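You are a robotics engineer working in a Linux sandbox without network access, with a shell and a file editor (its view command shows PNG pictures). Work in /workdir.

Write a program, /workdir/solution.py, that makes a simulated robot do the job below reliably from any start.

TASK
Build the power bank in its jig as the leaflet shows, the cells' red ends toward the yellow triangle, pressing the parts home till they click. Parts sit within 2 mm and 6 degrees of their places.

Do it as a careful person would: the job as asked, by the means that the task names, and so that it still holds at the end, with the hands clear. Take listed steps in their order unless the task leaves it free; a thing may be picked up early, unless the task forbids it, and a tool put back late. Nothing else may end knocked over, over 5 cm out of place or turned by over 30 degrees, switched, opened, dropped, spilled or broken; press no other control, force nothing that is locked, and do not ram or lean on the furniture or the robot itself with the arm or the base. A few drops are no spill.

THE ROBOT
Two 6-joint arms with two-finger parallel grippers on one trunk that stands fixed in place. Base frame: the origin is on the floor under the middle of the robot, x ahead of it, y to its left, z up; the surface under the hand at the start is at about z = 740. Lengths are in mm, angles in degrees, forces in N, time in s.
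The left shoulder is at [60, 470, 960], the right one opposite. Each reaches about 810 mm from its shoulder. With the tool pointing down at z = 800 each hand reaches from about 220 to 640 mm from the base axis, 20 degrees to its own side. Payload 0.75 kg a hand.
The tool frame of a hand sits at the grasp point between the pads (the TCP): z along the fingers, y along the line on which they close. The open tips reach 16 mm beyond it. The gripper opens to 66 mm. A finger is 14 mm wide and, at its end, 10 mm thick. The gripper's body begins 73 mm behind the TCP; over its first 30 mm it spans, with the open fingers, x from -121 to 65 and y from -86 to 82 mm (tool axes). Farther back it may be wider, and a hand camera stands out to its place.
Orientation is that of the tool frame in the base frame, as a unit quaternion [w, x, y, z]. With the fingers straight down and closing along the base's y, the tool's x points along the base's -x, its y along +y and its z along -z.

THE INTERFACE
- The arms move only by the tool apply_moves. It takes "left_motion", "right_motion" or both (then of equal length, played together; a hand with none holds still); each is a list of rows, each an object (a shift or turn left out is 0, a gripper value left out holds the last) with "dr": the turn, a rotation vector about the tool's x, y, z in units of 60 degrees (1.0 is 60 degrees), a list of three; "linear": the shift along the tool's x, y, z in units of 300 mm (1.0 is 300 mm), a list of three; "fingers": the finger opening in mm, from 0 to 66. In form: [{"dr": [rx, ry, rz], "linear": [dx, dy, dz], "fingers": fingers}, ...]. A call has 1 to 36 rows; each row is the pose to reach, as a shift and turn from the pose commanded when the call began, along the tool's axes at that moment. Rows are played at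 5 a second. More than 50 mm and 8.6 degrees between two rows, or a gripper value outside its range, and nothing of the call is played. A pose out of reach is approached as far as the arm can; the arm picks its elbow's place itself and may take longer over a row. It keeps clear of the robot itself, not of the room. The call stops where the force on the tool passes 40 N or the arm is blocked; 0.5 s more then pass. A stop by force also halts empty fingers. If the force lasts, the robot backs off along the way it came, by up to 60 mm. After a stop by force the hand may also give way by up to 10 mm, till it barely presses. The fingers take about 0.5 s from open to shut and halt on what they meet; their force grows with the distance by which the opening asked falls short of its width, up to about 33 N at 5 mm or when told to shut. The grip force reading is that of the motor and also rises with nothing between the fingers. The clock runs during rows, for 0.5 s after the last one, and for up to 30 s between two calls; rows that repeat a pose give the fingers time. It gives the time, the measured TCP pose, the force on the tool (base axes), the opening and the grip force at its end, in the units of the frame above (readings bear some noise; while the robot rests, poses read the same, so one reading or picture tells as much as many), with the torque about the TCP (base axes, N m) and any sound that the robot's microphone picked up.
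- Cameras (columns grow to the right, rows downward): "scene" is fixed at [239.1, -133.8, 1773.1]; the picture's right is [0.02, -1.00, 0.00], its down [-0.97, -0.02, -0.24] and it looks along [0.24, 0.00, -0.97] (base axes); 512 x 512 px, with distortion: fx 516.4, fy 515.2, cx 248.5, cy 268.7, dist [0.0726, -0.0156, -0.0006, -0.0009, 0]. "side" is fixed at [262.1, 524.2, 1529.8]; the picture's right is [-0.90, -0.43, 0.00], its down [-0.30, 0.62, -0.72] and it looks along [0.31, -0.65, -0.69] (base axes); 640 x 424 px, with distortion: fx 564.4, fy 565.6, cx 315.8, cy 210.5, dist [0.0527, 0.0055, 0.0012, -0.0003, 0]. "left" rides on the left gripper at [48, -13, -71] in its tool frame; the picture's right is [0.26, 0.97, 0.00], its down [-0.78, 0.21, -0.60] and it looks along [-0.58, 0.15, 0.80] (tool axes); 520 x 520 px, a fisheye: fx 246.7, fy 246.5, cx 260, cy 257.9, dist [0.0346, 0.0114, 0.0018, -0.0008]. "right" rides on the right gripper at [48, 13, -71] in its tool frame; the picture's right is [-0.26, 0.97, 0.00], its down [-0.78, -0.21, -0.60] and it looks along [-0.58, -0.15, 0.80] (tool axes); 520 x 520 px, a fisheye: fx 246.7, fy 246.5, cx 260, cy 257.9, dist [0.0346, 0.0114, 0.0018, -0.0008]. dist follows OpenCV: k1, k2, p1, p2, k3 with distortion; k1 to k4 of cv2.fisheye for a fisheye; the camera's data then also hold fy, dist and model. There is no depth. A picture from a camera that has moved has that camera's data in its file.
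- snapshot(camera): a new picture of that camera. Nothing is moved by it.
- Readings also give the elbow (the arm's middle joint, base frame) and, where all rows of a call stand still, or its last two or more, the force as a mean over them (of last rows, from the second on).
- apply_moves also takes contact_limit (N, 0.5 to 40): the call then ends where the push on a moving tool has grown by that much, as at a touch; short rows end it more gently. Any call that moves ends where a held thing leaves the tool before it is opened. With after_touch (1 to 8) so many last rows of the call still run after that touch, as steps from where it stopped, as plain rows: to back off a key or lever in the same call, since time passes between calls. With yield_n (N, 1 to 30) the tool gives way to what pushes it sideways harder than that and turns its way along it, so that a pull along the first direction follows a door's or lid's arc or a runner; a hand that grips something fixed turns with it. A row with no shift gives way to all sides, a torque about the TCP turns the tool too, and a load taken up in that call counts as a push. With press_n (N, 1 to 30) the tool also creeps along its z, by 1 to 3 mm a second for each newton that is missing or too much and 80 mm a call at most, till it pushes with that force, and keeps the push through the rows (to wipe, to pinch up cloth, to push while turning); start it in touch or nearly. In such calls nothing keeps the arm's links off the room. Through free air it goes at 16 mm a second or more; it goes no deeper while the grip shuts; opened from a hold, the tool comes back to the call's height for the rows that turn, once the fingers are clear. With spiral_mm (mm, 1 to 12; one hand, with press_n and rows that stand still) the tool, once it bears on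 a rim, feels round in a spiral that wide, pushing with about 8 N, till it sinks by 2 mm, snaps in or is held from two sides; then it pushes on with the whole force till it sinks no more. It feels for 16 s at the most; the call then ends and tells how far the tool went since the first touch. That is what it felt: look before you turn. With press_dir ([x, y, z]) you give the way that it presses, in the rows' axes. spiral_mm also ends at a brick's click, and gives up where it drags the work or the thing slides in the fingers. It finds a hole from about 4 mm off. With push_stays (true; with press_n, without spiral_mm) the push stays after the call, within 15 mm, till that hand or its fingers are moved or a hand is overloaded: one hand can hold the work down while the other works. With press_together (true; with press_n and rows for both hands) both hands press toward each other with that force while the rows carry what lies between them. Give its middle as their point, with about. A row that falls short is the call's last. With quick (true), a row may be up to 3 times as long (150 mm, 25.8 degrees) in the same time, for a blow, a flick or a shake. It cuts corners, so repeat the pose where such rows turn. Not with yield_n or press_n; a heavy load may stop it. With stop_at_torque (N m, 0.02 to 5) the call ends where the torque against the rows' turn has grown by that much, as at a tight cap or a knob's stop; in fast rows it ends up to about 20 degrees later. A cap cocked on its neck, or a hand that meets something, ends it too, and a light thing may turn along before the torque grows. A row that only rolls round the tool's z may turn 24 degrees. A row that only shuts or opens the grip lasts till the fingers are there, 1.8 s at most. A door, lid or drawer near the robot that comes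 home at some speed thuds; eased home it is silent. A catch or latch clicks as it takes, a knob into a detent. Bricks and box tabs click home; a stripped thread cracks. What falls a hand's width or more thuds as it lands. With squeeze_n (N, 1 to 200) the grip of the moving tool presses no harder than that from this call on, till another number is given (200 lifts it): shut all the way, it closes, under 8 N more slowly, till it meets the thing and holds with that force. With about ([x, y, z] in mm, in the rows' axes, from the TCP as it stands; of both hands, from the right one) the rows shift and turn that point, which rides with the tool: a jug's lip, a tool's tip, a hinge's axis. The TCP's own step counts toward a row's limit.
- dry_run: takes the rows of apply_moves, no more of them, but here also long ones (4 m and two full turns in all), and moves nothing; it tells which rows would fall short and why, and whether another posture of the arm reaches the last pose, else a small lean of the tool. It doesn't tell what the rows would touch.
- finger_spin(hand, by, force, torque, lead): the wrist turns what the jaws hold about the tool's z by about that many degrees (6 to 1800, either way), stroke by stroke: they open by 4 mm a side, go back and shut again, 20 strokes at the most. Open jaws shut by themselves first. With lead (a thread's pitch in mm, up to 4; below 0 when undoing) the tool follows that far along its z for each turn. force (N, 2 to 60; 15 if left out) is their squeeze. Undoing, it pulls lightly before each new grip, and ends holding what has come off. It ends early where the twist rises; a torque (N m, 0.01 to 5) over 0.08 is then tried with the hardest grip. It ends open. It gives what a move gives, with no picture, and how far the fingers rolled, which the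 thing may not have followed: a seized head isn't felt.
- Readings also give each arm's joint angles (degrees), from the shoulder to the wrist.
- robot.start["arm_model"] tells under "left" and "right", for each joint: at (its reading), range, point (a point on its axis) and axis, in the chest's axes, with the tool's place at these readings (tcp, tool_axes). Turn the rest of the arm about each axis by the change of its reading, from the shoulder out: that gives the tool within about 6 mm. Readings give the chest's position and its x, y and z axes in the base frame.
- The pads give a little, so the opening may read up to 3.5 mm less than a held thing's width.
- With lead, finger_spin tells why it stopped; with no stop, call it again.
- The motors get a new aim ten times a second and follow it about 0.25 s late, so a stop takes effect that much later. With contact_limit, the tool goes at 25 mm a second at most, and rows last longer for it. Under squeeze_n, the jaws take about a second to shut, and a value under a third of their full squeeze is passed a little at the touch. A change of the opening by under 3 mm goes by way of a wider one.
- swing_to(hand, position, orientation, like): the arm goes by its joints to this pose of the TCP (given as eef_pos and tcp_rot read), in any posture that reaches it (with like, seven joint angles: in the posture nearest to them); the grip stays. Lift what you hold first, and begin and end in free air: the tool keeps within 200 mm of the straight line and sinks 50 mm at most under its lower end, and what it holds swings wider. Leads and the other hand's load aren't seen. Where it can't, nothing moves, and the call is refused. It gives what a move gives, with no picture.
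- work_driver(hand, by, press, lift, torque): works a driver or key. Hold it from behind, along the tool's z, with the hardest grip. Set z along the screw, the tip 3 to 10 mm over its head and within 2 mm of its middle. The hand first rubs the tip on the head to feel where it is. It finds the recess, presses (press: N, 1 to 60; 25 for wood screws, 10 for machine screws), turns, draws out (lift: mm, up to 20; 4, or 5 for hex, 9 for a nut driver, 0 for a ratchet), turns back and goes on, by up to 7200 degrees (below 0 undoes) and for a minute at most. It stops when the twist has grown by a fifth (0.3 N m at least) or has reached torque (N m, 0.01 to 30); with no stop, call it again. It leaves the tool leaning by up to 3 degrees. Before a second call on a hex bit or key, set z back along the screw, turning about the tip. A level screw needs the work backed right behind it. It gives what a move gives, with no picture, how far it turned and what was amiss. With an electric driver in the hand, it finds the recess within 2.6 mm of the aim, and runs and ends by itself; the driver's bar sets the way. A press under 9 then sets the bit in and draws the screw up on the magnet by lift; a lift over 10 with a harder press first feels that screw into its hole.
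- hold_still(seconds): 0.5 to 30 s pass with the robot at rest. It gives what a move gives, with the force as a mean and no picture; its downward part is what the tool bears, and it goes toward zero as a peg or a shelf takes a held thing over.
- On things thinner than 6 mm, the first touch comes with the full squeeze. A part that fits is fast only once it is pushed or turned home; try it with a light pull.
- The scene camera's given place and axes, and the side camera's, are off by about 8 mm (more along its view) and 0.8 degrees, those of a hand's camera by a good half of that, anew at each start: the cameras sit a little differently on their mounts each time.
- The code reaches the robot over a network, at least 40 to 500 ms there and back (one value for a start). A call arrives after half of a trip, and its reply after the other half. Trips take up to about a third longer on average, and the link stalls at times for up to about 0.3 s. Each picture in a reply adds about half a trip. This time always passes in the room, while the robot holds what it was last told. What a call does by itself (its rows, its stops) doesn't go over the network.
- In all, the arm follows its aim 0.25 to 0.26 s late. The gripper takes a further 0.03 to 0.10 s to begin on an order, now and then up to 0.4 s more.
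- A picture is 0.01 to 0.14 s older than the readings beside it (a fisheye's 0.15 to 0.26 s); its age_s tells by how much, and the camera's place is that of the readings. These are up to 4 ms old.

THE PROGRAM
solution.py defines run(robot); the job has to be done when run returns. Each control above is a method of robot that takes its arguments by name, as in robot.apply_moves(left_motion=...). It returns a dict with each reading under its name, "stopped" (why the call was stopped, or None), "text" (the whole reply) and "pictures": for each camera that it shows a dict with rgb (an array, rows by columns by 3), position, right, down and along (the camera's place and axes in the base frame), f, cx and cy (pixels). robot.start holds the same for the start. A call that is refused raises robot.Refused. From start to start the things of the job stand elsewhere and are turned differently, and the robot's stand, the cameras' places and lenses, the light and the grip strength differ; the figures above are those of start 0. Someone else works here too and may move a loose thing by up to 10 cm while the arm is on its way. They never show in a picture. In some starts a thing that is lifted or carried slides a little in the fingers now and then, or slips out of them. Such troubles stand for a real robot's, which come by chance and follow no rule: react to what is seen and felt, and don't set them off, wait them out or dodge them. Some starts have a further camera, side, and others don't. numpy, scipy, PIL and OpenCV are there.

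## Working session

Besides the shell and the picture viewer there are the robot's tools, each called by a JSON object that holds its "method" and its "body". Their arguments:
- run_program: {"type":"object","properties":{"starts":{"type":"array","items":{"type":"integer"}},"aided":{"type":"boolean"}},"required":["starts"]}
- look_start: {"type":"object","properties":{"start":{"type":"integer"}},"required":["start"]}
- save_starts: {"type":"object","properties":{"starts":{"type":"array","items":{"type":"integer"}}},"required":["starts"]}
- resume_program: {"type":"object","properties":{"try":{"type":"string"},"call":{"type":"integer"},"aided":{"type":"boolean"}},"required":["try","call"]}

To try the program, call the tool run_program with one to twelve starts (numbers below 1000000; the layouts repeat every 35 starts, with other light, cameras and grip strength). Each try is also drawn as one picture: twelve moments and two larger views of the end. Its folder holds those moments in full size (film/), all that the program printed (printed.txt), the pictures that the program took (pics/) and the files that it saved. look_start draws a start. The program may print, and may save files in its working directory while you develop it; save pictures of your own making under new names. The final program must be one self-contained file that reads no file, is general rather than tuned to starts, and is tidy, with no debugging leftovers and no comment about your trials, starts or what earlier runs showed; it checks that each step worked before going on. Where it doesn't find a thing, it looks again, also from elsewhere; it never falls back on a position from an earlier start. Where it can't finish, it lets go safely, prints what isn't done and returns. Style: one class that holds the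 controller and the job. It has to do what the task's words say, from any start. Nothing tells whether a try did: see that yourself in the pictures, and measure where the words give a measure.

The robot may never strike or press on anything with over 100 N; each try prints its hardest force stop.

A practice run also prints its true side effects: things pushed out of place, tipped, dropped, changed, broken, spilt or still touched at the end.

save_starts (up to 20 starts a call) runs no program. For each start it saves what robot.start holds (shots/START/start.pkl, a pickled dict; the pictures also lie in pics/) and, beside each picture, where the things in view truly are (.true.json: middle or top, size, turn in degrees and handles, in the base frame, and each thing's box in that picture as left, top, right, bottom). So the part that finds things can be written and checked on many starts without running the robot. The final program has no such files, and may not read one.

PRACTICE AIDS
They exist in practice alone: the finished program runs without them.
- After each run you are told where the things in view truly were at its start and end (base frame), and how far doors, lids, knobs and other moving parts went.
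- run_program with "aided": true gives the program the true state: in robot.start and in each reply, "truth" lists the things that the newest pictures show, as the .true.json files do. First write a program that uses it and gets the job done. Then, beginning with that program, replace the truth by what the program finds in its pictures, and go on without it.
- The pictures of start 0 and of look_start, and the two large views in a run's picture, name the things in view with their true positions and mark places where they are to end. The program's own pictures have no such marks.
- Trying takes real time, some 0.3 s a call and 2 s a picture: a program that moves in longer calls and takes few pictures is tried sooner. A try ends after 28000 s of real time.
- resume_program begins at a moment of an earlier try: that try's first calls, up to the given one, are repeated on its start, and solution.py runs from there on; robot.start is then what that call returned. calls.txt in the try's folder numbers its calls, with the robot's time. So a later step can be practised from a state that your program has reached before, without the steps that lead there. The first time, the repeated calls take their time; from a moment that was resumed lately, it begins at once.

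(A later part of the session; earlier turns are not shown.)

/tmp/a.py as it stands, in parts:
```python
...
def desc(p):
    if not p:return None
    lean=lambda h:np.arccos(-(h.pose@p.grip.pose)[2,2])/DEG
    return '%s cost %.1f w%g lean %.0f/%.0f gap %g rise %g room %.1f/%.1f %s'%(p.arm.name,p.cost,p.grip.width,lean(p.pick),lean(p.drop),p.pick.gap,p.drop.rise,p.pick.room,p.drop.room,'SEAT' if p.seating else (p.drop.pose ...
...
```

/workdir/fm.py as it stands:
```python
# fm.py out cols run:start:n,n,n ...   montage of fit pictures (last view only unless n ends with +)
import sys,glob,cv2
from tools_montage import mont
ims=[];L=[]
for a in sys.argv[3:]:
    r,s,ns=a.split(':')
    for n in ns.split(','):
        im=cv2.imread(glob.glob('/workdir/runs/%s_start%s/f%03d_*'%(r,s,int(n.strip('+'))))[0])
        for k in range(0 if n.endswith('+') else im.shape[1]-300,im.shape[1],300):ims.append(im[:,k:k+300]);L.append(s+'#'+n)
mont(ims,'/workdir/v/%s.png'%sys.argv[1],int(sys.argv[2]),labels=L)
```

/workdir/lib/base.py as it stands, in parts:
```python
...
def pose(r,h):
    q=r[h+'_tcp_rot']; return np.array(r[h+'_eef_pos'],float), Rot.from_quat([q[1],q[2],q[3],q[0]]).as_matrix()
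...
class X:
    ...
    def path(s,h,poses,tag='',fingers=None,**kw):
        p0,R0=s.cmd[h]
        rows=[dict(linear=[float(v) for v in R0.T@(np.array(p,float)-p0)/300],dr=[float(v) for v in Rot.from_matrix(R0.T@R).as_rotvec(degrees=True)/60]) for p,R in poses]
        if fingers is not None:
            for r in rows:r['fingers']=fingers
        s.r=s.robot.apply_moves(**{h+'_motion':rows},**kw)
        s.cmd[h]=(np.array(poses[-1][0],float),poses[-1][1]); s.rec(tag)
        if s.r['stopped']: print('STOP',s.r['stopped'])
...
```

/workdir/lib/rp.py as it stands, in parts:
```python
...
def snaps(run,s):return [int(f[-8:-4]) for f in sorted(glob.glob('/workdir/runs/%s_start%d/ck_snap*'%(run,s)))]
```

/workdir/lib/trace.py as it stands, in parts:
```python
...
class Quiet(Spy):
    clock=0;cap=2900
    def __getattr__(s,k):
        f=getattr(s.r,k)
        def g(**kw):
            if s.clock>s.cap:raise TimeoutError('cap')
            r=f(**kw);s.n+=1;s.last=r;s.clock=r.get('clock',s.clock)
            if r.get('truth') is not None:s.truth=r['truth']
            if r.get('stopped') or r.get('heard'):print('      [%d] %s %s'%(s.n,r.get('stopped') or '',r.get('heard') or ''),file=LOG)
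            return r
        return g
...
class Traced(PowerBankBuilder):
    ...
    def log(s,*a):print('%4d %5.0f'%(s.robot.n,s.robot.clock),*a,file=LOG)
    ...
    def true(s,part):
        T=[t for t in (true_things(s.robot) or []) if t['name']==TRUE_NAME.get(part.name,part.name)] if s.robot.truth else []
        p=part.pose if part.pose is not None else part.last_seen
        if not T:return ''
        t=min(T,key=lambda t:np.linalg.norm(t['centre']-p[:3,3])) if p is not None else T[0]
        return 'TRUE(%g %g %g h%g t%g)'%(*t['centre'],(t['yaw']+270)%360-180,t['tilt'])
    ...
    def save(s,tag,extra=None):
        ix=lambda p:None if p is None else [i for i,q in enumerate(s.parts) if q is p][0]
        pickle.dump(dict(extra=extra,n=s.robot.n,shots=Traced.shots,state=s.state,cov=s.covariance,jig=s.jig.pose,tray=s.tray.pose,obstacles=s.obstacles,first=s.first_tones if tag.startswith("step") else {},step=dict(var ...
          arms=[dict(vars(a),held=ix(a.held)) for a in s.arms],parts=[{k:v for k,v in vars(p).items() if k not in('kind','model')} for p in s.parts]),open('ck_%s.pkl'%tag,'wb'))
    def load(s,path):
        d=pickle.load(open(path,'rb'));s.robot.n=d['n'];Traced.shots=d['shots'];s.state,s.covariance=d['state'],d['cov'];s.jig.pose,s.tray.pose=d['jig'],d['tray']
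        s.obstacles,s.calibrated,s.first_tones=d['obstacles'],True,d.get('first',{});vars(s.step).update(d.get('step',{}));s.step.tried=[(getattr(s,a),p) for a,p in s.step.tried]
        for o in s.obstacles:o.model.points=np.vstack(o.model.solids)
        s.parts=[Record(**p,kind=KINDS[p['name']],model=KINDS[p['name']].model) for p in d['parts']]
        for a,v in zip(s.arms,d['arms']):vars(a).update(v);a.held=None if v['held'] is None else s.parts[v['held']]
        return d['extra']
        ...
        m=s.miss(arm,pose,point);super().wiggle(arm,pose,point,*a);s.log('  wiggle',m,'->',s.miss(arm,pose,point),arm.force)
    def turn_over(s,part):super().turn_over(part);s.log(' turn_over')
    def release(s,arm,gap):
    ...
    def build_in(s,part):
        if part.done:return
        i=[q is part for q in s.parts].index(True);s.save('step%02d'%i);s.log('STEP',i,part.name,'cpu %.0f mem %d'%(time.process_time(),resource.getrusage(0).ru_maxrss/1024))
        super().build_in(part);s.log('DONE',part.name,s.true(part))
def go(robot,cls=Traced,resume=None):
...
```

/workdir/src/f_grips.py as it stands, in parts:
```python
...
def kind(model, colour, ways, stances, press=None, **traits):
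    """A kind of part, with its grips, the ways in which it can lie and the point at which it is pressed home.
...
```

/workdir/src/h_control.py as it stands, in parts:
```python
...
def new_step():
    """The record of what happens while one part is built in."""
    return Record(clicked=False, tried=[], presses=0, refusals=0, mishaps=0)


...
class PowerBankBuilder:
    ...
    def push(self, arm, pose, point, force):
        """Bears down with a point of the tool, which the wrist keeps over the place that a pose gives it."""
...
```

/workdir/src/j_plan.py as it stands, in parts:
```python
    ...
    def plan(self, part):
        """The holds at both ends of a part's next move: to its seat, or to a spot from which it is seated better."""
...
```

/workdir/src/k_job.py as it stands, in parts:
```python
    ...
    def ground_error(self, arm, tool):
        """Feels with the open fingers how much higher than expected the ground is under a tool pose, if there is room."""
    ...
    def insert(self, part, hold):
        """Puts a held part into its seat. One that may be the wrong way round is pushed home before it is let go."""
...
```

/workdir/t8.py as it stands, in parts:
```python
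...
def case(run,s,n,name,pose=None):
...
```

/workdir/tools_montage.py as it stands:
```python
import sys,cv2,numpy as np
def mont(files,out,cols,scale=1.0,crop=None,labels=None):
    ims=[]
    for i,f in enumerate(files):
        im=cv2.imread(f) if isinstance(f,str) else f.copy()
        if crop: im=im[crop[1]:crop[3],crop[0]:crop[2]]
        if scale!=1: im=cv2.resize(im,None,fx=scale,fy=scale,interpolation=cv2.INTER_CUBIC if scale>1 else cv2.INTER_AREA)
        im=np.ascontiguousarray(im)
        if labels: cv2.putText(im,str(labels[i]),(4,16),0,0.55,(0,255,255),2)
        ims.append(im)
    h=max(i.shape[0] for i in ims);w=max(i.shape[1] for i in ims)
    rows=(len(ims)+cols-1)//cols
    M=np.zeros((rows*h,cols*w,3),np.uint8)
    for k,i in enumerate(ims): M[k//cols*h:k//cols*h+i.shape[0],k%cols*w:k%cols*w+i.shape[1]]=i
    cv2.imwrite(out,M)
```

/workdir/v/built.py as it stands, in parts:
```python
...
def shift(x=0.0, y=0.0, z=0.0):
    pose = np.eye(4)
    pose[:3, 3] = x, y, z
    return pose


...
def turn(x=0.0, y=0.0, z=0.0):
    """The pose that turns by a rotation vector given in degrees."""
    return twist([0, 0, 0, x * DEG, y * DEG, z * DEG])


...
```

```bash
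cd /workdir && cat src/j_plan.py src/g_search.py
```

```text
    # ---------------------------------------------------------------- planning

    def relief_around(self, part):
        """Height maps of what is around a part: with room above delicate parts, and with the ground as high as it lies."""
        bodies = self.scenery(part) + [body(other.model, shift(z=2.3) @ other.pose) for other in self.parts
                                       if other.done and other.kind.delicate and other is not part]
        relief, points = relief_of(bodies), apply(part.pose, skin(part.model.corners, 4))
        if points[:, 2].min() < TABLE + 12 and overlap(relief[:1], points)[0] < -1.5:
            relief = relief_of(bodies + [body(MAT, shift(*part.pose[:2, 3], points[:, 2].min()))])
        return relief

    def strain(self, arm, tools):
        """What tool poses cost for their lean; endless where the arm cannot work."""
        shape_, tools = tools.shape[:-2], tools.reshape(-1, 4, 4)
        lean = np.arccos(np.clip(-tools[:, 2, 2], -1, 1)) / DEG
        chosen = np.flatnonzero((lean < 52) & ((tools[:, 2] @ HAND_ENDS.T).min(1) > TABLE + 4))
        farther = tools[chosen]
        farther[:, :2, 3] += 7 * unit(farther[:, :2, 3] - arm.shoulder[:2])
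        joints = self.solve(arm, farther)
        usable = within_reach(joints) & self.reaches(arm, shift(z=40) @ tools[chosen])
        costs = np.full(len(tools), np.inf)
        costs[chosen[usable]] = ((lean[chosen] / 12) ** 2 + np.maximum(np.abs(joints[:, 5]) - 140, 0) / 10)[usable]
        return costs.reshape(shape_)

    def doubt(self, arm, tool):
        """What a tool pose costs for being like those that have been tried in this step already."""
        gaps = [np.abs(pose - tool)[:3] / (0.5, 0.5, 0.5, 12) for other, pose in self.step.tried if other is arm]
        return sum(4 / (1 + (gap ** 2).sum()) for gap in gaps)

    def hold(self, arm, grip, poses, strains, relief, rest=None):
        """The cheapest way to have a part in a grip: which of its twin poses, the opening and the height.

        In its seat, where it will lie at rest above its pose, the part may be let go from higher up.
        """
        seating = rest is not None
        best = Record(cost=np.inf)
        for index in np.argsort(strains):
            if strains[index] >= best.cost:
                break
            tool = poses[index] @ grip.pose
            bulk, shut = hand_overlap(relief, tool), finger_overlap(relief, tool, grip.width)
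            burden = strains[index] + self.doubt(arm, tool)
            for play, cost in ((10, 0), (6, 0.3), (2.5, 0.8)) if seating else ((16, 0), (9, 0.7), (4, 2.5)):
                gap = min(grip.width + play, 66)
                depths = np.maximum(finger_overlap(relief, tool, gap), shut)
                if seating:
                    rise = max(depths[0] + 0.3, bulk, 0)
                    cost += burden + 0.4 * rise + 1.5 * max(rise - rest - 3.5, 0) if rise < 15 else np.inf
                else:
                    rise = 0
                    cost += burden + np.clip(depths + 0.3, 0, 1) @ (12, 3, 1) if bulk < 0 else np.inf
                    cost += np.inf if depths[0] > 1.5 else 0
                if cost < best.cost:
                    best = Record(cost=cost, arm=arm, grip=grip, pose=poses[index], gap=gap, rise=rise, seating=seating)
        return best

    def free_spots(self, part, relief, stances):
        """Poses in which a part can be set down on level ground between the arms."""
        heights, model = relief[2][::4, ::4], part.model
        x, y = CORNER[:, None, None] + 4 * GRAIN * np.indices(heights.shape)
        room = sum(cv2.distanceTransform((np.abs(heights - level) < 0.3).astype(np.uint8), cv2.DIST_L2, 5)
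                   for level in (TABLE, TABLE + 5)) * 4 * GRAIN
        room = np.minimum(room, x - self.tray.pose[0, 3] + TRAY.high[0])
        beyond = np.max([np.hypot(x - arm.shoulder[0], y - arm.shoulder[1]) for arm in self.arms], 0) - 575
        cost = np.where(room > 7, (np.maximum(beyond, 0) / 40) ** 2 + np.maximum(25 - room, 0) / 6, np.inf)
        foot, spots = skin(model.corners, 2.5), []
        for index in range(14):
            cell = np.unravel_index(cost.argmin(), cost.shape)
            cost[np.hypot(x - x[cell], y - y[cell]) < (16 if index < 8 else 70)] = np.inf
            for stance, yaw in product(stances, range(0, 360, 30)):
                pose = standing(model, shift(x[cell], y[cell]) @ turn(z=yaw) @ stance, heights[cell])
                points = apply(pose, foot)
                if height_at(relief[2], points).max() - 0.3 < heights[cell] < height_at(relief[0], points).min() + 0.3:
                    spots.append(pose)
        return spots

    def route(self, part, spots, relief):
        """The cost and the first two holds of the cheapest way to a part's seat, by way of any of some spots.

        The costs of taking the part at each place, and of leaving it there, begin as bounds
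        and are worked out only where the cheapest route leads.
        """
        sort, holder = part.kind, self.holder(part)
        grips_ = sort.grips + [part.grip] * bool(holder)
        ways, places = list(product(self.arms, grips_)), [part.pose, self.seat_of(part)] + spots
        tilts = (0, 9, -9) if len(sort.stances) > 2 else (0,)
        twins, upright = np.vstack([sort.twins @ turn(y=tilt) for tilt in tilts]), len(sort.twins)
        tools = twins @ np.array([grip.pose for grip in grips_])[:, None]
        strains = np.array([np.vstack([self.strain(arm, place @ tools) for arm in self.arms]) for place in places])
        strains[1] *= 2
        strains[..., upright:] += 6
        strains[:2, :, upright:] = np.inf
        shares = np.array([grip.cost / 2 for _, grip in ways])
        costs = np.array([strains[..., :upright].min(2), strains.min(2)]) + shares
        costs[0, 1] = costs[1, 0] = np.inf
        holds = {}
        if holder:
            way = (1 + (holder is self.right)) * len(grips_) - 1
            costs[0, 0], holds[0, 0, way] = np.where(np.arange(len(ways)) == way, 0, np.inf), None
        for _ in range(1500):
            total, steps = cheapest_route(*costs)
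            fresh = [step for step in steps if step not in holds]
            if not fresh:
                return Record(cost=total, holds=[holds[step] for step in steps[:2]],
                              least=costs[0, 0].min() + costs[1, 1].min() + DETOUR_COST)
            for leaving, place, way in fresh:
                count = len(twins) if leaving else upright
                hold = self.hold(*ways[way], places[place] @ twins, strains[place, way, :count], relief,
                                 sort.rest if place == 1 else None)
                hold.place = places[place]
                holds[leaving, place, way], costs[leaving, place, way] = hold, hold.cost + shares[way]
        return Record(cost=np.inf, holds=[], least=np.inf)

    def plan(self, part):
        """The holds at both ends of a part's next move: to its seat, or to a spot from which it is seated better."""
        relief = self.relief_around(part)
        best = self.route(part, [], relief)
        if not best.cost < best.least + DETOUR_COST:
            stances = part.kind.stances if part.pose[2, 2] < 0.7 and len(part.kind.stances) > 2 else part.kind.stances[:1]
            best = min(best, self.route(part, self.free_spots(part, relief, stances), relief), key=lambda route: route.cost)
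        return best.holds

    def turning_hold(self, part):
        """A hold askew across a part that cannot be taken as it lies; closing the fingers turns it."""
        model, relief, best = part.model, self.relief_around(part), Record(cost=np.inf)
        length = int(np.argmax(model.high - model.low))
        along = shift(*part.pose[:3, 3]) @ turn(z=np.arctan2(part.pose[1, length], part.pose[0, length]) / DEG)
        extent = np.ptp(apply(inverse(along) @ part.pose, model.corners), axis=0)
        for skew, place in product((25, -25, 40, -40, 55, -55), (0, 0.25, -0.25)):
            width = extent[1] / np.cos(skew * DEG) + 14 * np.tan(abs(skew) * DEG)
            if width > 61:
                continue
            for grip in grips(width, skew, (place * extent[0], 0, 0), min(extent[2] / 3.6, 5), corner=1):
                grip.pose = inverse(part.pose) @ along @ grip.pose
                for arm in self.arms:
                    hold = self.hold(arm, grip, part.pose[None], self.strain(arm, part.pose @ grip.pose[None]), relief)
                    hold.cost += abs(skew) / 20 + 8 * abs(place)
                    best = min(best, hold, key=lambda option: option.cost)
        if np.isinf(best.cost):
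            raise Mishap(f"the {part.name} lies where the hands cannot take it")
        return best

    def easiest_hold(self, part, pose, relief):
        """The cheapest way to take a part in a pose."""
        poses, best = pose @ part.kind.twins, Record(cost=np.inf)
        for arm, grip in product(self.arms, part.kind.grips):
            if grip.cost < best.cost:
                hold = self.hold(arm, grip, poses, self.strain(arm, poses @ grip.pose), relief)
                hold.cost += grip.cost
                best = min(best, hold, key=lambda option: option.cost)
        return best

    def choose_among_equals(self, part):
        """Lets a step use that one of the loose parts of its kind which is easiest to take."""
        equals = [other for other in self.parts if other.kind is part.kind and not other.done and other.pose is not None]
        if len(equals) > 1:
            other = min(equals, key=lambda one: self.easiest_hold(one, one.pose, self.relief_around(one)).cost)
            part.pose, other.pose, part.last_seen, other.last_seen = other.pose, part.pose, other.last_seen, part.last_seen

    def fingertip(self, ways, pose, relief):
        """Of some ways to touch a part in a pose with shut fingers, the best one and the arm for it."""
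        tools = pose @ [way.pose for way in ways]
        clutter = np.array([np.clip(finger_overlap(relief, tool, 0) + 0.3, 0, 1) @ (60, 12, 2)
                            + 1000 * (hand_overlap(relief, tool) > 0) + way.cost for tool, way in zip(tools, ways)])
        costs = np.array([self.strain(arm, tools) + clutter + 2 * arm.parked + [self.doubt(arm, tool) for tool in tools]
                          + np.abs(self.solve(arm, tools)[:, 5] - arm.joints[5]) / 200 for arm in self.arms])
        side, index = np.unravel_index(costs.argmin(), costs.shape)
        return Record(cost=costs.min(), arm=self.arms[side], pose=tools[index], touch=ways[index].touch)

# --------------------------------------------------------------------- search

def level_grid(pose, length, width, grain):
    """Points that cover a rectangle around a pose, row by row along its x."""
    x, y = np.meshgrid(np.arange(-length / 2, length / 2, grain), np.arange(-width / 2, width / 2, grain), indexing="ij")
    return apply(pose, np.stack([x, y, 0 * x], -1))


def rendered(bodies, origin, grid):
    """The colours that bodies show from an origin toward a grid of points, and which body shows them."""
    _, colours, owners, _ = cast(bodies, origin, unit(grid - origin).reshape(-1, 3))
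    return colours.reshape(grid.shape).astype(np.float32), owners.reshape(grid.shape[:2])


def spot_fixture(view, bodies):
    """The pose on the table in which bodies given about the origin best match a picture, and how well."""
    length, width, _ = 2 * bodies[0].model.high + 32
    patch = level_grid(np.eye(4), length, width, 4)
    pattern = rendered(bodies + [body(DESK, shift(-700, 0, -TABLE))], 1e4 * UP, patch)[0] @ OPPONENT.T
    tones, best = cv2.GaussianBlur(view.tones, None, 0.8), (0.0, None)
    for yaw in range(0, 360, 4):
        grid = level_grid(shift(450, 0, TABLE + 10) @ turn(z=yaw), 860, 860, 4)
        scores = cv2.matchTemplate(sample(tones, project(view, grid)), pattern, cv2.TM_CCOEFF_NORMED)
        cell = np.unravel_index(scores.argmax(), scores.shape)
        if scores[cell] > best[0]:
            best = scores[cell], shift(*grid[cell][:2], TABLE) @ turn(z=yaw) @ shift(*-patch[0, 0])
    return best


def unhidden(view):
    """The mask of a picture's pixels that are not taken up by the fingers."""
    mask = view.usable.copy()
    for finger in view.fingers:
        for corners in finger.model.solids:
            between = (corners[:, None] + corners).reshape(-1, 3) / 2
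            cv2.fillConvexPoly(mask, cv2.convexHull(project(view, apply(finger.pose, between)).astype(np.int32)), 0)
    return cv2.erode(mask, np.ones((9, 9), np.uint8))


def rough_fit(view, bodies):
    """The motion that lays the colours of bodies, and of the table around them, on a picture."""
    origin, mask = view.pose[:3, 3], unhidden(view).astype(np.float32)
    grid = np.vstack([level_grid(thing.pose, *(2 * thing.model.high[:2] + 50), 6).reshape(-1, 3) for thing in bodies[:2]])
    rays = unit(grid - origin)
    depth, colours, *_ = cast(bodies, origin, rays)
    points, expected = origin + depth[:, None] * rays, colours @ OPPONENT.T
    weights = (100 / depth) ** 2
    handle = shift(*np.average(points, 0, weights))
    tones = cv2.GaussianBlur(view.tones, None, 1.5)

    def likeness(step):
        pixels = project(view, apply(handle @ twist(step) @ inverse(handle), points))[None]
        share = weights * sample(mask, pixels)[0] + 1e-9
        first, second = (values - np.average(values, 0, share) for values in (sample(tones, pixels)[0], expected))
        return share @ (first * second).sum(1) / np.sqrt(share @ (first ** 2).sum(1) * (share @ (second ** 2).sum(1)) + 1e-9)

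    step = max((np.array([x, y, 0, 0, 0, 0.0]) for x, y in product(range(-36, 37, 12), repeat=2)), key=likeness)
    best = likeness(step)
    for size in (6, 6, 6, 3, 3, 3, 3, 1.5, 1.5, 1.5, 1.5, 0.7, 0.7, 0.7):
        for change in np.vstack([np.eye(6), -np.eye(6)]) * size * spread(1, 1, 1, 0.4, 0.4, 0.4):
            score = likeness(step + change)
            if score > best:
                step, best = step + change, score
    return handle @ twist(step) @ inverse(handle)


def plan_view(view, scenery, grid):
    """A picture laid on a level grid, in the models' light, beside what the known things would show there."""
    def showing(*models):
        return np.isin(owners, [index for index, thing in enumerate(scenery) if any(thing.model is m for m in models)])

    expected, owners = rendered(scenery, view.pose[:3, 3], grid)
    pixels = project(view, grid)
    seen = sample(view.rgb, pixels).astype(np.float32)
    visible = (sample(unhidden(view), pixels, cv2.INTER_NEAREST) > 0) & (owners >= 0)
    ratio, tray = seen / np.maximum(expected, 1), visible & showing(TRAY)
    wood = visible & showing(DESK) & (seen[..., 0] > 1.2 * seen[..., 2]) & (seen[..., 0] > seen[..., 1])
    gain = np.median(ratio[wood if wood.sum() > 500 else visible], 0) if visible.any() else np.ones(3, np.float32)
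    if tray.sum() > 500:
        expected[tray] *= np.median(ratio[tray], 0) / gain
    barred = showing(*[thing.model for thing in scenery if thing.barred])
    return Record(seen=seen / gain, expected=expected, visible=visible & ~barred, ground=showing(DESK, TRAY), grid=grid,
                  origin=view.pose[:3, 3], novelty=sample(view.novelty, pixels))


def evidence(plan, colour):
    """How far each point of a plan view has changed toward a colour, from 0 to 1."""
    change, toward = (plan.seen - plan.expected) @ OPPONENT.T, (np.float32(colour) - plan.expected) @ OPPONENT.T
    size = np.maximum(np.linalg.norm(toward, axis=-1), 30)
    share = (change * toward).sum(-1) / size ** 2
    aside = np.linalg.norm(change - share[..., None] * toward, axis=-1) / size
    return np.clip(np.minimum(share, 1.1) - 0.8 * aside, 0, 1) * plan.visible


def regions(mask, closing, area):
    """The convex outlines of the large regions of a mask."""
    mask = cv2.morphologyEx(mask.astype(np.uint8), cv2.MORPH_OPEN, np.ones((3, 3), np.uint8))
    mask = cv2.morphologyEx(mask, cv2.MORPH_CLOSE, np.ones((closing, closing), np.uint8))
    contours = cv2.findContours(mask, cv2.RETR_EXTERNAL, cv2.CHAIN_APPROX_SIMPLE)[0]
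    return [cv2.convexHull(contour) for contour in contours if cv2.contourArea(contour) > area]


def prism(corners, bottom, top):
    return np.array([(x, y, z) for x, y in corners for z in (bottom, top)])


def obstacles_in(plan):
    """The board of another job with its load, and the leaflets, which lean back from their front edges."""
    def corners_of(contour):
        return plan.grid[tuple(cv2.approxPolyDP(contour, 2, True)[:, 0, ::-1].T)][:, :2]

    found, board = [], np.zeros(plan.ground.shape, np.uint8)
    bare = cv2.erode(plan.ground.astype(np.uint8), np.ones((7, 7), np.uint8)) > 0
    blue = regions((evidence(plan, BLUE) > 0.6) & (plan.seen[..., 2] > 1.15 * plan.seen[..., 0]) & bare, 9, 1200)
    if blue:
        rim = cv2.boxPoints(cv2.minAreaRect(np.vstack(blue)))
        cv2.fillConvexPoly(board, rim.astype(np.int32), 1)
        for size, height in ((1, 5), (13, 25)):
            for outer in regions(cv2.erode(board, np.ones((size, size), np.uint8)), 1, 100):
                found.append(body(shape((BLUE, prism(corners_of(outer), TABLE, TABLE + height))), np.eye(4), True))
    for contour in regions((evidence(plan, PAPER) > 0.4) & (board == 0) & bare, 5, 1200):
        corners = corners_of(contour)
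        sides = np.roll(corners, -1, 0) - corners
        backs = unit(np.stack([-sides[:, 1], sides[:, 0]], 1))
        backs *= np.sign(((corners.mean(0) - corners) * backs).sum(1))[:, None]
        front = (np.linalg.norm(sides, axis=1) * backs[:, 0] ** 3).argmax()
        edge = np.array([corners[front], corners[front] + sides[front]])
        solid = np.vstack([prism(edge, TABLE, TABLE + 2), prism(edge + 175 * backs[front], TABLE, TABLE + 245)])
        found.append(body(shape((PAPER, solid)), np.eye(4), True))
    return found


def candidates(plan, sort, count):
    """The likeliest places of a kind of part in a plan view, each turned along its longest side."""
    grain = np.linalg.norm(plan.grid[1, 0] - plan.grid[0, 0])
    signs = evidence(plan, sort.colour) * plan.novelty * (0.5 + 0.5 * cv2.erode(plan.ground.astype(np.float32), np.ones((3, 3))))
    length, width = np.sort(sort.model.high[:2] - sort.model.low[:2])[::-1] / grain
    reach = int(length / 2 + 9 / grain)
    x, y = np.indices((2 * reach + 1,) * 2) - reach
    scores = []
    for yaw in np.arange(0, 180, 10) * DEG:
        along, across = np.abs(x * np.cos(yaw) + y * np.sin(yaw)), np.abs(y * np.cos(yaw) - x * np.sin(yaw))
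        beyond = np.maximum(along - length / 2, across - width / 2) * grain
        inside, around = beyond < 0, (beyond > 2) & (beyond < 8)
        scores.append(cv2.filter2D(signs, -1, inside / inside.sum() - around / around.sum()))
    yaws = 10 * np.argmax(scores, 0) - 90 * (sort.model.high[1] > sort.model.high[0])
    scores, found = np.max(scores, 0), []
    for _ in range(count):
        cell = np.unravel_index(scores.argmax(), scores.shape)
        if scores[cell] > 0.06:
            found.append(Record(pose=shift(*plan.grid[cell]) @ turn(z=yaws[cell]), score=scores[cell]))
        scores[np.linalg.norm(plan.grid - plan.grid[cell], axis=-1) < max(length * grain * 0.6, 14)] = 0
    return found


def red_end_first(views, pose):
    """A cell's pose without any roll, turned end for end if the pictures show the red end behind."""
    redness = 0.0
    for view in views:
        toward = (view.pose[:3, 3] - pose[:3, 3]) @ pose[:3, :3] * (0, 1, 1)
        ends = apply(pose, np.array([[(side * x, 0, 0) for x in range(26, 32)] for side in (1, -1)]) + 9 * unit(toward))
        pixels = project(view, ends)
        if sample(unhidden(view), pixels, cv2.INTER_NEAREST).all():
            red, green, _ = np.moveaxis(sample(view.rgb, pixels) + 1.0, -1, 0)
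            redness += np.median(np.log(red / green), 1) @ (1, -1)
    pose = pose @ turn(x=-np.arctan2(pose[2, 1], pose[2, 2]) / DEG)
    return pose @ turn(z=180) if redness < -0.5 else pose


def placings(plan, sort, margin):
    """The poses on a plan view's level in which a kind of part best explains its colours.

    They are sought up to margin cells from the middle of the view.
    """
    seen, ground = plan.seen @ OPPONENT.T, plan.expected @ OPPONENT.T
    unexplained = np.minimum(((seen - ground) ** 2).sum(-1), ((np.float32(sort.colour) @ OPPONENT.T - ground) ** 2).sum(-1))
    visible = plan.visible.astype(np.float32)
    layers = np.dstack([seen, unexplained - (seen ** 2).sum(-1)]).astype(np.float32) * visible[..., None]
    patch, middle, found = plan.grid[margin:-margin, margin:-margin], plan.grid.mean((0, 1)), []
    for stance in sort.stances:
        scores, poses = [], []
        for yaw in range(0, 360, 10):
            pose = standing(sort.model, shift(*middle) @ turn(z=yaw) @ stance, middle[2])
            colours, owners = rendered([body(sort.model, pose)], plan.origin, patch)
            tones = colours @ OPPONENT.T
            match = (cv2.matchTemplate(layers, np.dstack([2 * tones, owners >= 0]).astype(np.float32), cv2.TM_CCORR)
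                     - cv2.matchTemplate(visible, (tones ** 2).sum(-1), cv2.TM_CCORR))
            cell = np.unravel_index(match.argmax(), match.shape)
            scores.append(match[cell])
            poses.append(shift(*(plan.grid[cell] - patch[0, 0])) @ pose)
        before, after = np.roll(scores, 1), np.roll(scores, -1)
        peaks = np.flatnonzero((scores >= before) & (scores >= after))
        for index in sorted(peaks, key=lambda peak: -scores[peak])[:2]:
            yaw = 5 * (after - before)[index] / max(2 * scores[index] - (before + after)[index], 1e-6)
            found.append((scores[index], spun(poses[index], yaw)))
    best = max(score for score, _ in found)
    return [pose for score, pose in found if score >= best - 0.6 * abs(best)]
```

```bash
cd /workdir && ./py - <<'EOF'
s=open('lib/trace.py').read()
s=s.replace("pickle.dump(dict(extra=extra,","pickle.dump(dict(clicks=(s.clicks,s.given_up),extra=extra,")
s=s.replace("s.parts=[Record(**p,kind=KINDS[p['name']],model=KINDS[p['name']].model) for p in d['parts']]",
 "s.parts=[Record(**{'doubtful':False,**p},kind=KINDS[p['name']],model=KINDS[p['name']].model) for p in d['parts']]\n        s.clicks,s.given_up=d.get('clicks',(sum(p.done for p in s.parts if p.kind.press),0))")
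s=s.replace("    def turn_over(s,part)","""    def ground_error(s,arm,tool):n=s.robot.n;r=super().ground_error(arm,tool);s.log('  ground %.2f calls %d'%(r,s.robot.n-n));return r
    def mend(s):
        k=s.loose
        if k>0:s.log('MEND',k)
        super().mend()
        if k>0:s.log('MENDED given_up',s.given_up)
    def lift_a_little(s,part):s.log(' lift',part.name);super().lift_a_little(part)
    def press(s,part):r=super().press(part);s.log(' pressed',part.name,'%.1f'%r,'clicked'*int(s.clicked),s.true(part));return r
    def turn_over(s,part)""")
s=s.replace("s.log('DONE',part.name,s.true(part))","s.log('DONE',part.name,s.true(part),'clicks',s.clicks)")
s=s.replace("cap=2900","cap=3200")
open('lib/trace.py','w').write(s)
EOF
cat t8.py; cat lib/exp.py | head -60; cat plantest.py | head -30; ls runs | tail -30; df -h /workdir | tail -1
```

```text
# planner on hard cases
from lib.rp import *
from plantest import desc
def case(run,s,n,name,pose=None):
    n=max(k for k in snaps(run,s) if k<=n);b,arm,v=ck(run,s,n)
    for a in b.arms:a.held=None
    part=[p for p in b.parts if p.name==name and not p.done][0]
    if pose is not None:part.pose=b.grounded(part,pose)
    print(run,s,name,six(part.pose));t=time.time()
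    p=b.plan(part);print('  plan',desc(p),'%.1f'%(time.time()-t))
    if not p:
        try:h=b.turning_hold(part);print('  turning',h.cost,h.arm.name,h.grip.width,'%.1f'%(time.time()-t))
        except Mishap as e:print('  ',e)
    return b,part
if __name__=='__main__':
    case('025',21,735,'port panel',shift(220.5,104.2,742)@turn(z=41)@turn(y=90))
    case('025',5,635,'port panel',shift(217,224,741)@turn(z=-39)@turn(y=90))
    case('025',18,307,'cell')
# experiment helpers
from lib.dev import *
import lib.dev as D
from tools_montage import mont
FITS=[]
_fit=D.fit
def spy_fit(views,group,others,handle,sigma,*a,**k):
    f=_fit(views,group,others,handle,sigma,*a,**k);f.views,f.group,f.others=views,group,others;D.LAST=f;return f
D.fit=spy_fit
def setup_truth(b,s):
    T=shot_things(s);used=[];b.parts=[]
    c=np.array([t for t in T if t['name']=='upper shell'][0]['centre'])
    for l,o in((b.jig,[37,187]),(b.tray,[52,-28])):
        b.state[l.slots]=[c[0]+o[0],c[1]+o[1],0];l.pose=b.landmark_pose(l,b.state)
    for name,x,y,z in STEPS:
        t=[t for t in T if t['name']==TRUE_NAME.get(name,name) and not any(t is u for u in used)]
        pose=None
        if t:used.append(t[0]);pose=shift(*t[0]['centre'])@turn(z=t[0]['yaw']+90)@turn(y=t[0]['tilt']*(t[0]['tilt']>45 and name!='cell'))
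        if t and name!='cell' and t[0]['tilt']>45:pose=leaning(KINDS[name].model,shift(*t[0]['centre'])@turn(z=t[0]['yaw']+90)@turn(y=90),relief_of([body(TRAY,b.tray.pose)]))
        b.parts.append(Record(name=name,kind=KINDS[name],model=KINDS[name].model,pose=pose,seat=shift(x,y,z),last_seen=None,done=False,in_hand=None,grip=None))
class Dev(PowerBankBuilder):
    shots=0
    def show(self,tag,span=None,c=None):
        f=D.LAST;G=[body(t.model,f.motion@t.pose) for t in f.group];Dev.shots+=1
        print('  fit#%d %s'%(Dev.shots,tag),six(twist(f.step)),'%.2f %d'%(f.score,f.count))
        try:
            if c is None:cv2.imwrite('f%03d.jpg'%Dev.shots,draw(f.views[-1],G,f.others,n=400))
            else:cv2.imwrite('f%03d.jpg'%Dev.shots,draw(f.views[-1],G,f.others,c,span,n=400))
        except Exception as e:print('draw',e)
    def refit(self,part,*a,**k):
        r=super().refit(part,*a,**k);self.show(part.name);return r
    def refit_assembly(self,view,point):
        super().refit_assembly(view,point);self.show('asm',260,point)
    def settle(self,arm,pose,point,*a,**k):
        n=self.robot.n;r=super().settle(arm,pose,point,*a,**k);print('  settle',r,self.robot.n-n,self.miss(arm,pose,point));return r
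    def snapshot(self,arm):
        v=super().snapshot(arm);p=self.robot.last['pictures'][arm.name];self.save('snap%03d'%self.robot.n,dict(arm=arm.name,pic=dict(p,rgb=cv2.imencode('.png',p['rgb'])[1])));return v
    def save(self,tag,extra=None):
        ix=lambda p:None if p is None else [i for i,q in enumerate(self.parts) if q is p][0]
        pickle.dump(dict(extra=extra,n=self.robot.n,shots=Dev.shots,state=self.state,cov=self.covariance,jig=self.jig.pose,tray=self.tray.pose,
          arms=[dict(vars(a),held=ix(a.held)) for a in self.arms],parts=[{k:v for k,v in vars(p).items() if k not in('kind','model')} for p in self.parts]),open('ck_%s.pkl'%tag,'wb'))
        if not extra:print('CHECKPOINT',tag,'call',self.robot.n)
    def load(self,path):
        d=pickle.load(open('/workdir/runs/'+path,'rb'));self.robot.n=d['n'];Dev.shots=d['shots'];self.state,self.covariance=d['state'],d['cov'];self.jig.pose,self.tray.pose=d['jig'],d['tray']
        self.parts=[Record(**p,kind=KINDS[p['name']],model=KINDS[p['name']].model) for p in d['parts']]
        for a,v in zip(self.arms,d['arms']):vars(a).update(v);a.held=None if v['held'] is None else self.parts[v['held']]
        return d['extra']
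    def bring(b,part):
        from plantest import desc
        for k in range(3):
            p=b.plan(part);print(part.name,desc(p));b.pick(part,p[0]);print('  gap',p[0].arm.gap)
            if p[1].seating:break
            b.set_down(part,p[1]);b.refit(part,[b.look(p[0].arm)],spread(3,3,1,1,1,5),8)
        b.insert(part,p[1]);return p[1].arm
    def check(b,arm,part):
        v=b.look(arm);b.refit_assembly(v,b.seat_of(part)[:3,3]);part.pose=b.seat_of(part);b.refit(part,[v],spread(2,2,3,5,5,5),5)
        print('  OFF SEAT',six(inverse(b.seat_of(part))@part.pose));b.truth(part.name)
    def press_test(b,arm,point,forces=(5,10,15,20,25,30),yaw=0):
        pose=shift(*point)@turn(z=yaw)@DOWN@shift(z=-TIP)
        b.travel(arm,shift(z=16)@pose,0);b.settle(arm,shift(z=5)@pose,(0,0,TIP),.8);b.move(arm,shift(z=-1)@pose,stride=1,free=False)
from lib.exp import *
def desc(p):
    if not p:return None
    a,b=p;lean=lambda h:np.arccos(-(h.pose@h.grip.pose)[2,2])/DEG
    return '%s w%g g%.1f take %s leave %.1f lean %.0f rise %.1f %s'%(b.arm.name,b.grip.width,b.grip.cost,'%.1f lean %.0f gap %g'%(a.cost,lean(a),a.gap) if a else '-',b.cost,lean(b),b.rise,'SEAT' if b.seating else (b.place[:3,3].round(),round(heading(b.place)),'up%.1f'%b.place[2,2]))
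if __name__=='__main__':
 for s in map(int,sys.argv[1:]):
  r=Fake(s);b=Dev(r);setup_truth(b,s);print('start',s,b.jig.pose[:2,3])
  for part in b.parts:
    if part.pose is None:print('  ',part.name,'UNKNOWN');continue
    for k in range(5):
        t=time.time()
        try:p=b.plan(part)
        except Mishap as e:p=None
        print('  ',part.name,desc(p),'%.1fs'%(time.time()-t),flush=True)
        if not p:break
        part.pose=p[1].place
        if p[1].seating:break
    part.pose=b.seat_of(part);part.done=True
027_start6
027_start7
027_start8
027_start9
028_start4
029_start0
029_start1
029_start10
029_start12
029_start3
029_start31
029_start6
029_start7
029_start8
029_start9
030_start17
031_start17
032_start17
033_start17
034_start17
035_start11
035_start17
035_start18
035_start19
035_start21
035_start24
035_start26
035_start4
036_start26
037_start17
/dev/vda        252G  4.6G   77G   6% /
```

```bash
cd /workdir && ./lg 035 11 | head -50
```

```text
 7 18 overview scene
 7 18 obstacles (358.7 199.2 740.0 h-0.4) (375.3 -17.4 740.0 h-0.2) [215. -521.]-[531. -255.] [215. -509.]-[519. -267.] [611. -14.]-[812. 423.]
 23 63 calibrate left 4 [-0.06 -0.73 0.12 -3.43 0.62 -1.42 0.46 -0.63 -0.12 4.32 1.48 -5.69 -0.18 0.62 0.19]
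 42 118 calibrate right 5 [-0.48 -0.18 -0.02 1.8 -0.22 -2.05 0.2 0.39 -0. 0.24 -2.6 -1.64 0.37 -0.01 -0.22]
 45 130 overview scene
 45 130 obstacles (365.0 197.6 740.0 h0.4) (381.2 -15.6 740.0 h0.3) [233. -506.]-[539. -248.] [245. -494.]-[527. -260.] [615. -6.]-[810. 418.]
 46 130 overview scene
 52 149 locate lower shell at [329. 92.] 0.47 m372 (332.4 111.8 757.9 h2.0 up0.92) TRUE(332 113 758 h-178 t24) #1 5.0s
 57 167 locate lower shell at [332. 110.] 0.52 m512 (332.7 111.8 757.4 h-178.3 up0.91) TRUE(332 113 758 h-178 t24) #2 5.2s
 62 186 locate lower shell at [439. 112.] 0.08 m-162 (415.7 135.1 767.6 h-157.4 up-0.94) TRUE(332 113 758 h-178 t24) #3 4.4s
 67 203 locate upper shell at [330. 12.] 0.98 m456 (329.0 11.4 758.7 h0.4) TRUE(328 13 759 h0) #4 2.8s
 75 234 locate cell at [239. -194.] 0.76 m152 (247.5 -194.0 749.4 h-3.4) TRUE(245 -194 749 h-4) #5 1.8s
 82 257 locate cell at [599. -80.] 0.93 m198 (598.6 -85.4 748.9 h-106.6) TRUE(597 -86 749 h-107 t16) #6 1.8s
 88 279 locate cell at [452. -185.] 0.79 m158 (445.4 -185.6 749.5 h-166.8) TRUE(444 -186 749 h-167) #7 1.9s
 93 298 locate cell at [329. -129.] 0.68 m122 (325.4 -117.7 754.0 h124.4) TRUE(324 -118 754 h124) #8 2.0s
 101 329 locate port panel at [574. 171.] 0.77 m114 (573.7 170.3 748.9 h61.7) TRUE(573 170 749 h61) #9 5.5s
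 106 350 locate charge board at [481. 93.] 0.62 m155 (480.6 92.2 755.5 h0.4) TRUE(480 93 755 h0) #10 3.1s
 114 380 locate torch panel at [424. -79.] 0.86 m136 (426.7 -73.7 753.9 h-176.0) TRUE(425 -74 754 h-177) #11 5.5s
 122 412 locate indicator at [481. 35.] 0.87 m202 (480.8 34.4 758.2 h0.5) TRUE(480 35 758 h0) #12 4.4s
 130 442 locate window at [482. -55.] 0.83 m79 (482.0 -53.9 754.1 h0.3) TRUE(480 -55 755 h0) #13 3.0s
 136 466 locate button at [562. -128.] 0.93 m54 (562.4 -128.3 747.4 h80.0) TRUE(561 -130 747 h127) #14 2.8s
 136 466 STEP 0 lower shell cpu 96 mem 226
 136 466 plan lower shell None 0.3s
 136 466 turning 15.35888666327701 60.74122360026815
 142 489 refit lower shell 0.62 1274 [-0.02 -0.57 0.23 0.1 0.17 0.28] (332.6 111.7 757.7 h-178.1 up0.92) TRUE(332 113 758 h-178 t24) #15
 142 489 locate lower shell at [333. 112.] 0.62 m413 (332.6 111.7 757.7 h-178.1 up0.92) TRUE(332 113 758 h-178 t24) #16 4.1s
 144 496 refit lower shell 0.59 2657 [0.1 -0.01 0.04 -0.01 0.05 -0.] (332.7 111.7 757.7 h-178.1 up0.91) TRUE(332 113 758 h-178 t24) #17
 144 496 locate lower shell at [333. 112.] 0.59 m771 (332.7 111.7 757.7 h-178.1 up0.91) TRUE(332 113 758 h-178 t24) #18 6.0s
 150 523 settle 6 [1.09 -1.5 2.62]
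 150 523 RECOVER the fingers do not get around the lower shell
 157 538 locate lower shell at [333. 112.] 0.60 m714 (331.4 116.2 755.9 h-177.7 up0.93) TRUE(330 117 756 h-178 t21) #19 6.1s
 157 538 plan lower shell None 0.3s
 157 538 RECOVER the lower shell lies where the hands cannot take it
 162 555 overview scene
 168 573 locate charge board at [481. 93.] 0.62 m153 (481.1 92.4 755.0 h0.5) TRUE(480 93 755 h0) #20 3.0s
 176 603 locate window at [482. -54.] 0.82 m77 (482.1 -53.9 754.3 h0.2) TRUE(480 -55 755 h0) #21 2.6s
 176 603 plan lower shell None 0.3s
 176 603 RECOVER the lower shell lies where the hands cannot take it
 178 609 plan lower shell None 0.3s
 178 609 RECOVER the lower shell lies where the hands cannot take it
 183 619 overview scene
 189 638 locate charge board at [481. 93.] 0.60 m148 (481.0 92.8 755.1 h0.6) TRUE(480 93 755 h0) #22 2.9s
 197 667 locate window at [482. -54.] 0.81 m77 (481.9 -53.7 754.4 h0.3) TRUE(480 -55 755 h0) #23 2.7s
 197 667 plan lower shell None 0.3s
 197 667 RECOVER the lower shell lies where the hands cannot take it
 199 673 plan lower shell None 0.3s
 199 673 RECOVER the lower shell lies where the hands cannot take it
 204 684 overview scene
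 210 702 locate charge board at [481. 93.] 0.60 m145 (481.1 93.0 755.5 h0.6) TRUE(480 93 755 h0) #24 3.0s
 218 731 locate window at [482. -54.] 0.79 m78 (481.8 -53.8 754.0 h0.2) TRUE(480 -55 755 h0) #25 2.7s
```

```bash
cd /workdir && cat > t10.py <<'EOF'
from t8 import *
case('035',11,136,'lower shell',shift(332.7,111.8,757.4)@turn(z=-178.3)@turn(x=24))
b,arm,v=ck('035',11,max(k for k in snaps('035',11) if k<=136))
p=b.parts[0];print(six(p.pose),p.pose.round(2))
print(desc(b.plan(p)))
b,arm,v=ck('035',11,max(k for k in snaps('035',11) if k<=162))
p=b.parts[0];print(six(p.pose),p.pose.round(2))
print(desc(b.plan(p)))
EOF
./py t10.py; ./py fm.py b 3 035:11:2,15,17,19
```

```text
035 11 lower shell [ 332.7   111.8   757.4     0.55  -37.08 -174.44]
  plan left w47.8 g4.0 take 4.7 lean 24 gap 56.8 leave 0.0 lean 0 rise 0.0 SEAT 1.7
[ 332.64  112.28  757.42   -0.38  -36.88 -174.4 ] [[ -1.     0.03  -0.   332.64]
 [ -0.03  -0.91   0.4  112.28]
 [  0.01   0.4    0.91 757.42]
 [  0.     0.     0.     1.  ]]
left w47.8 g4.0 take 4.7 lean 24 gap 56.8 leave 0.0 lean 0 rise 0.0 SEATTraceback (most recent call last):
  File "/workdir/t10.py", line 7, in <module>
    p=b.parts[0];print(six(p.pose),p.pose.round(2))
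                       ~~~^^^^^^^^
  File "/workdir/lib/dev.py", line 6, in six
    def six(T):return untwist(T)*[1,1,1,1/DEG,1/DEG,1/DEG]
                      ~~~~~~~^^^
  File "/workdir/v/built.py", line 48, in untwist
    rot = pose[:3, :3]
          ~~~~^^^^^^^^
TypeError: 'NoneType' object is not subscriptable
```

View /workdir/v/b.png

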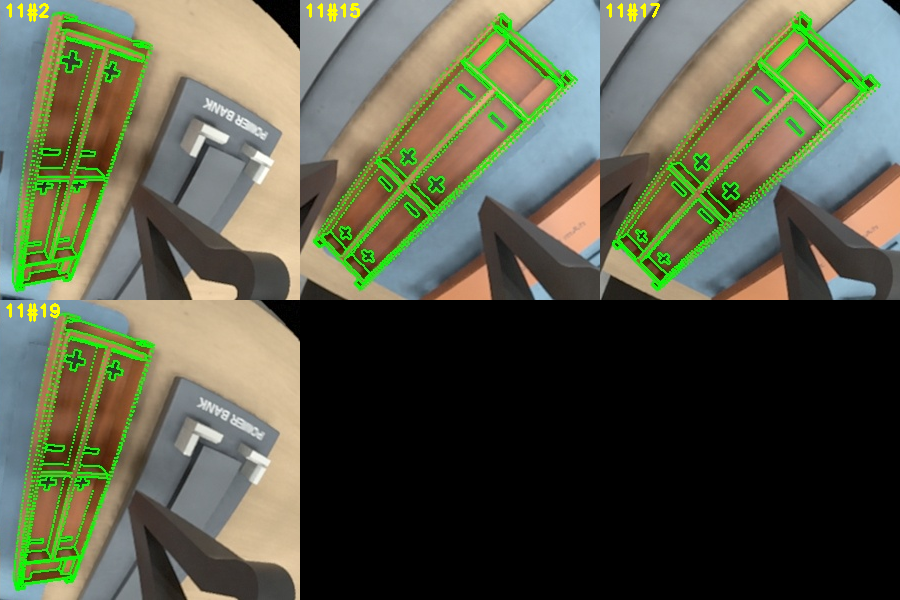

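```bash
cd /workdir && cat > sol_trace.py <<'EOF'
import sys,os; sys.path.insert(0,'/workdir')
from lib.trace import *
S=int(os.getcwd().split('start')[-1])
FLIP,POP={6},{7}
class Inj(Traced):
    def build_in(s,part):
        if S in FLIP and part.name in('indicator','window') and part.pose is not None:
            part.pose=part.last_seen=part.pose@turn(z=180);s.log('INJECT flip')
        super().build_in(part)
        if S in POP and part.name=='button':
            part.done=True;keep=s.step;s.step=new_step();k=part.kind;old=k.force,k.press;k.force,k.press=30,(0,-2,7.5)
            s.log('INJECT pop')
            bd=s.bear_down
            def until_pop(arm,pose,point,most):
                for f in np.linspace(0,most,9)[1:]:
                    if s.loose<=0:s.push(arm,pose,point,f)
            s.bear_down=until_pop
            s.press(part);del s.bear_down;k.force,k.press=old;s.step=keep
def run(robot): go(robot,Inj)
EOF
cp sol_trace.py solution.py
```

```text
(no output)
```

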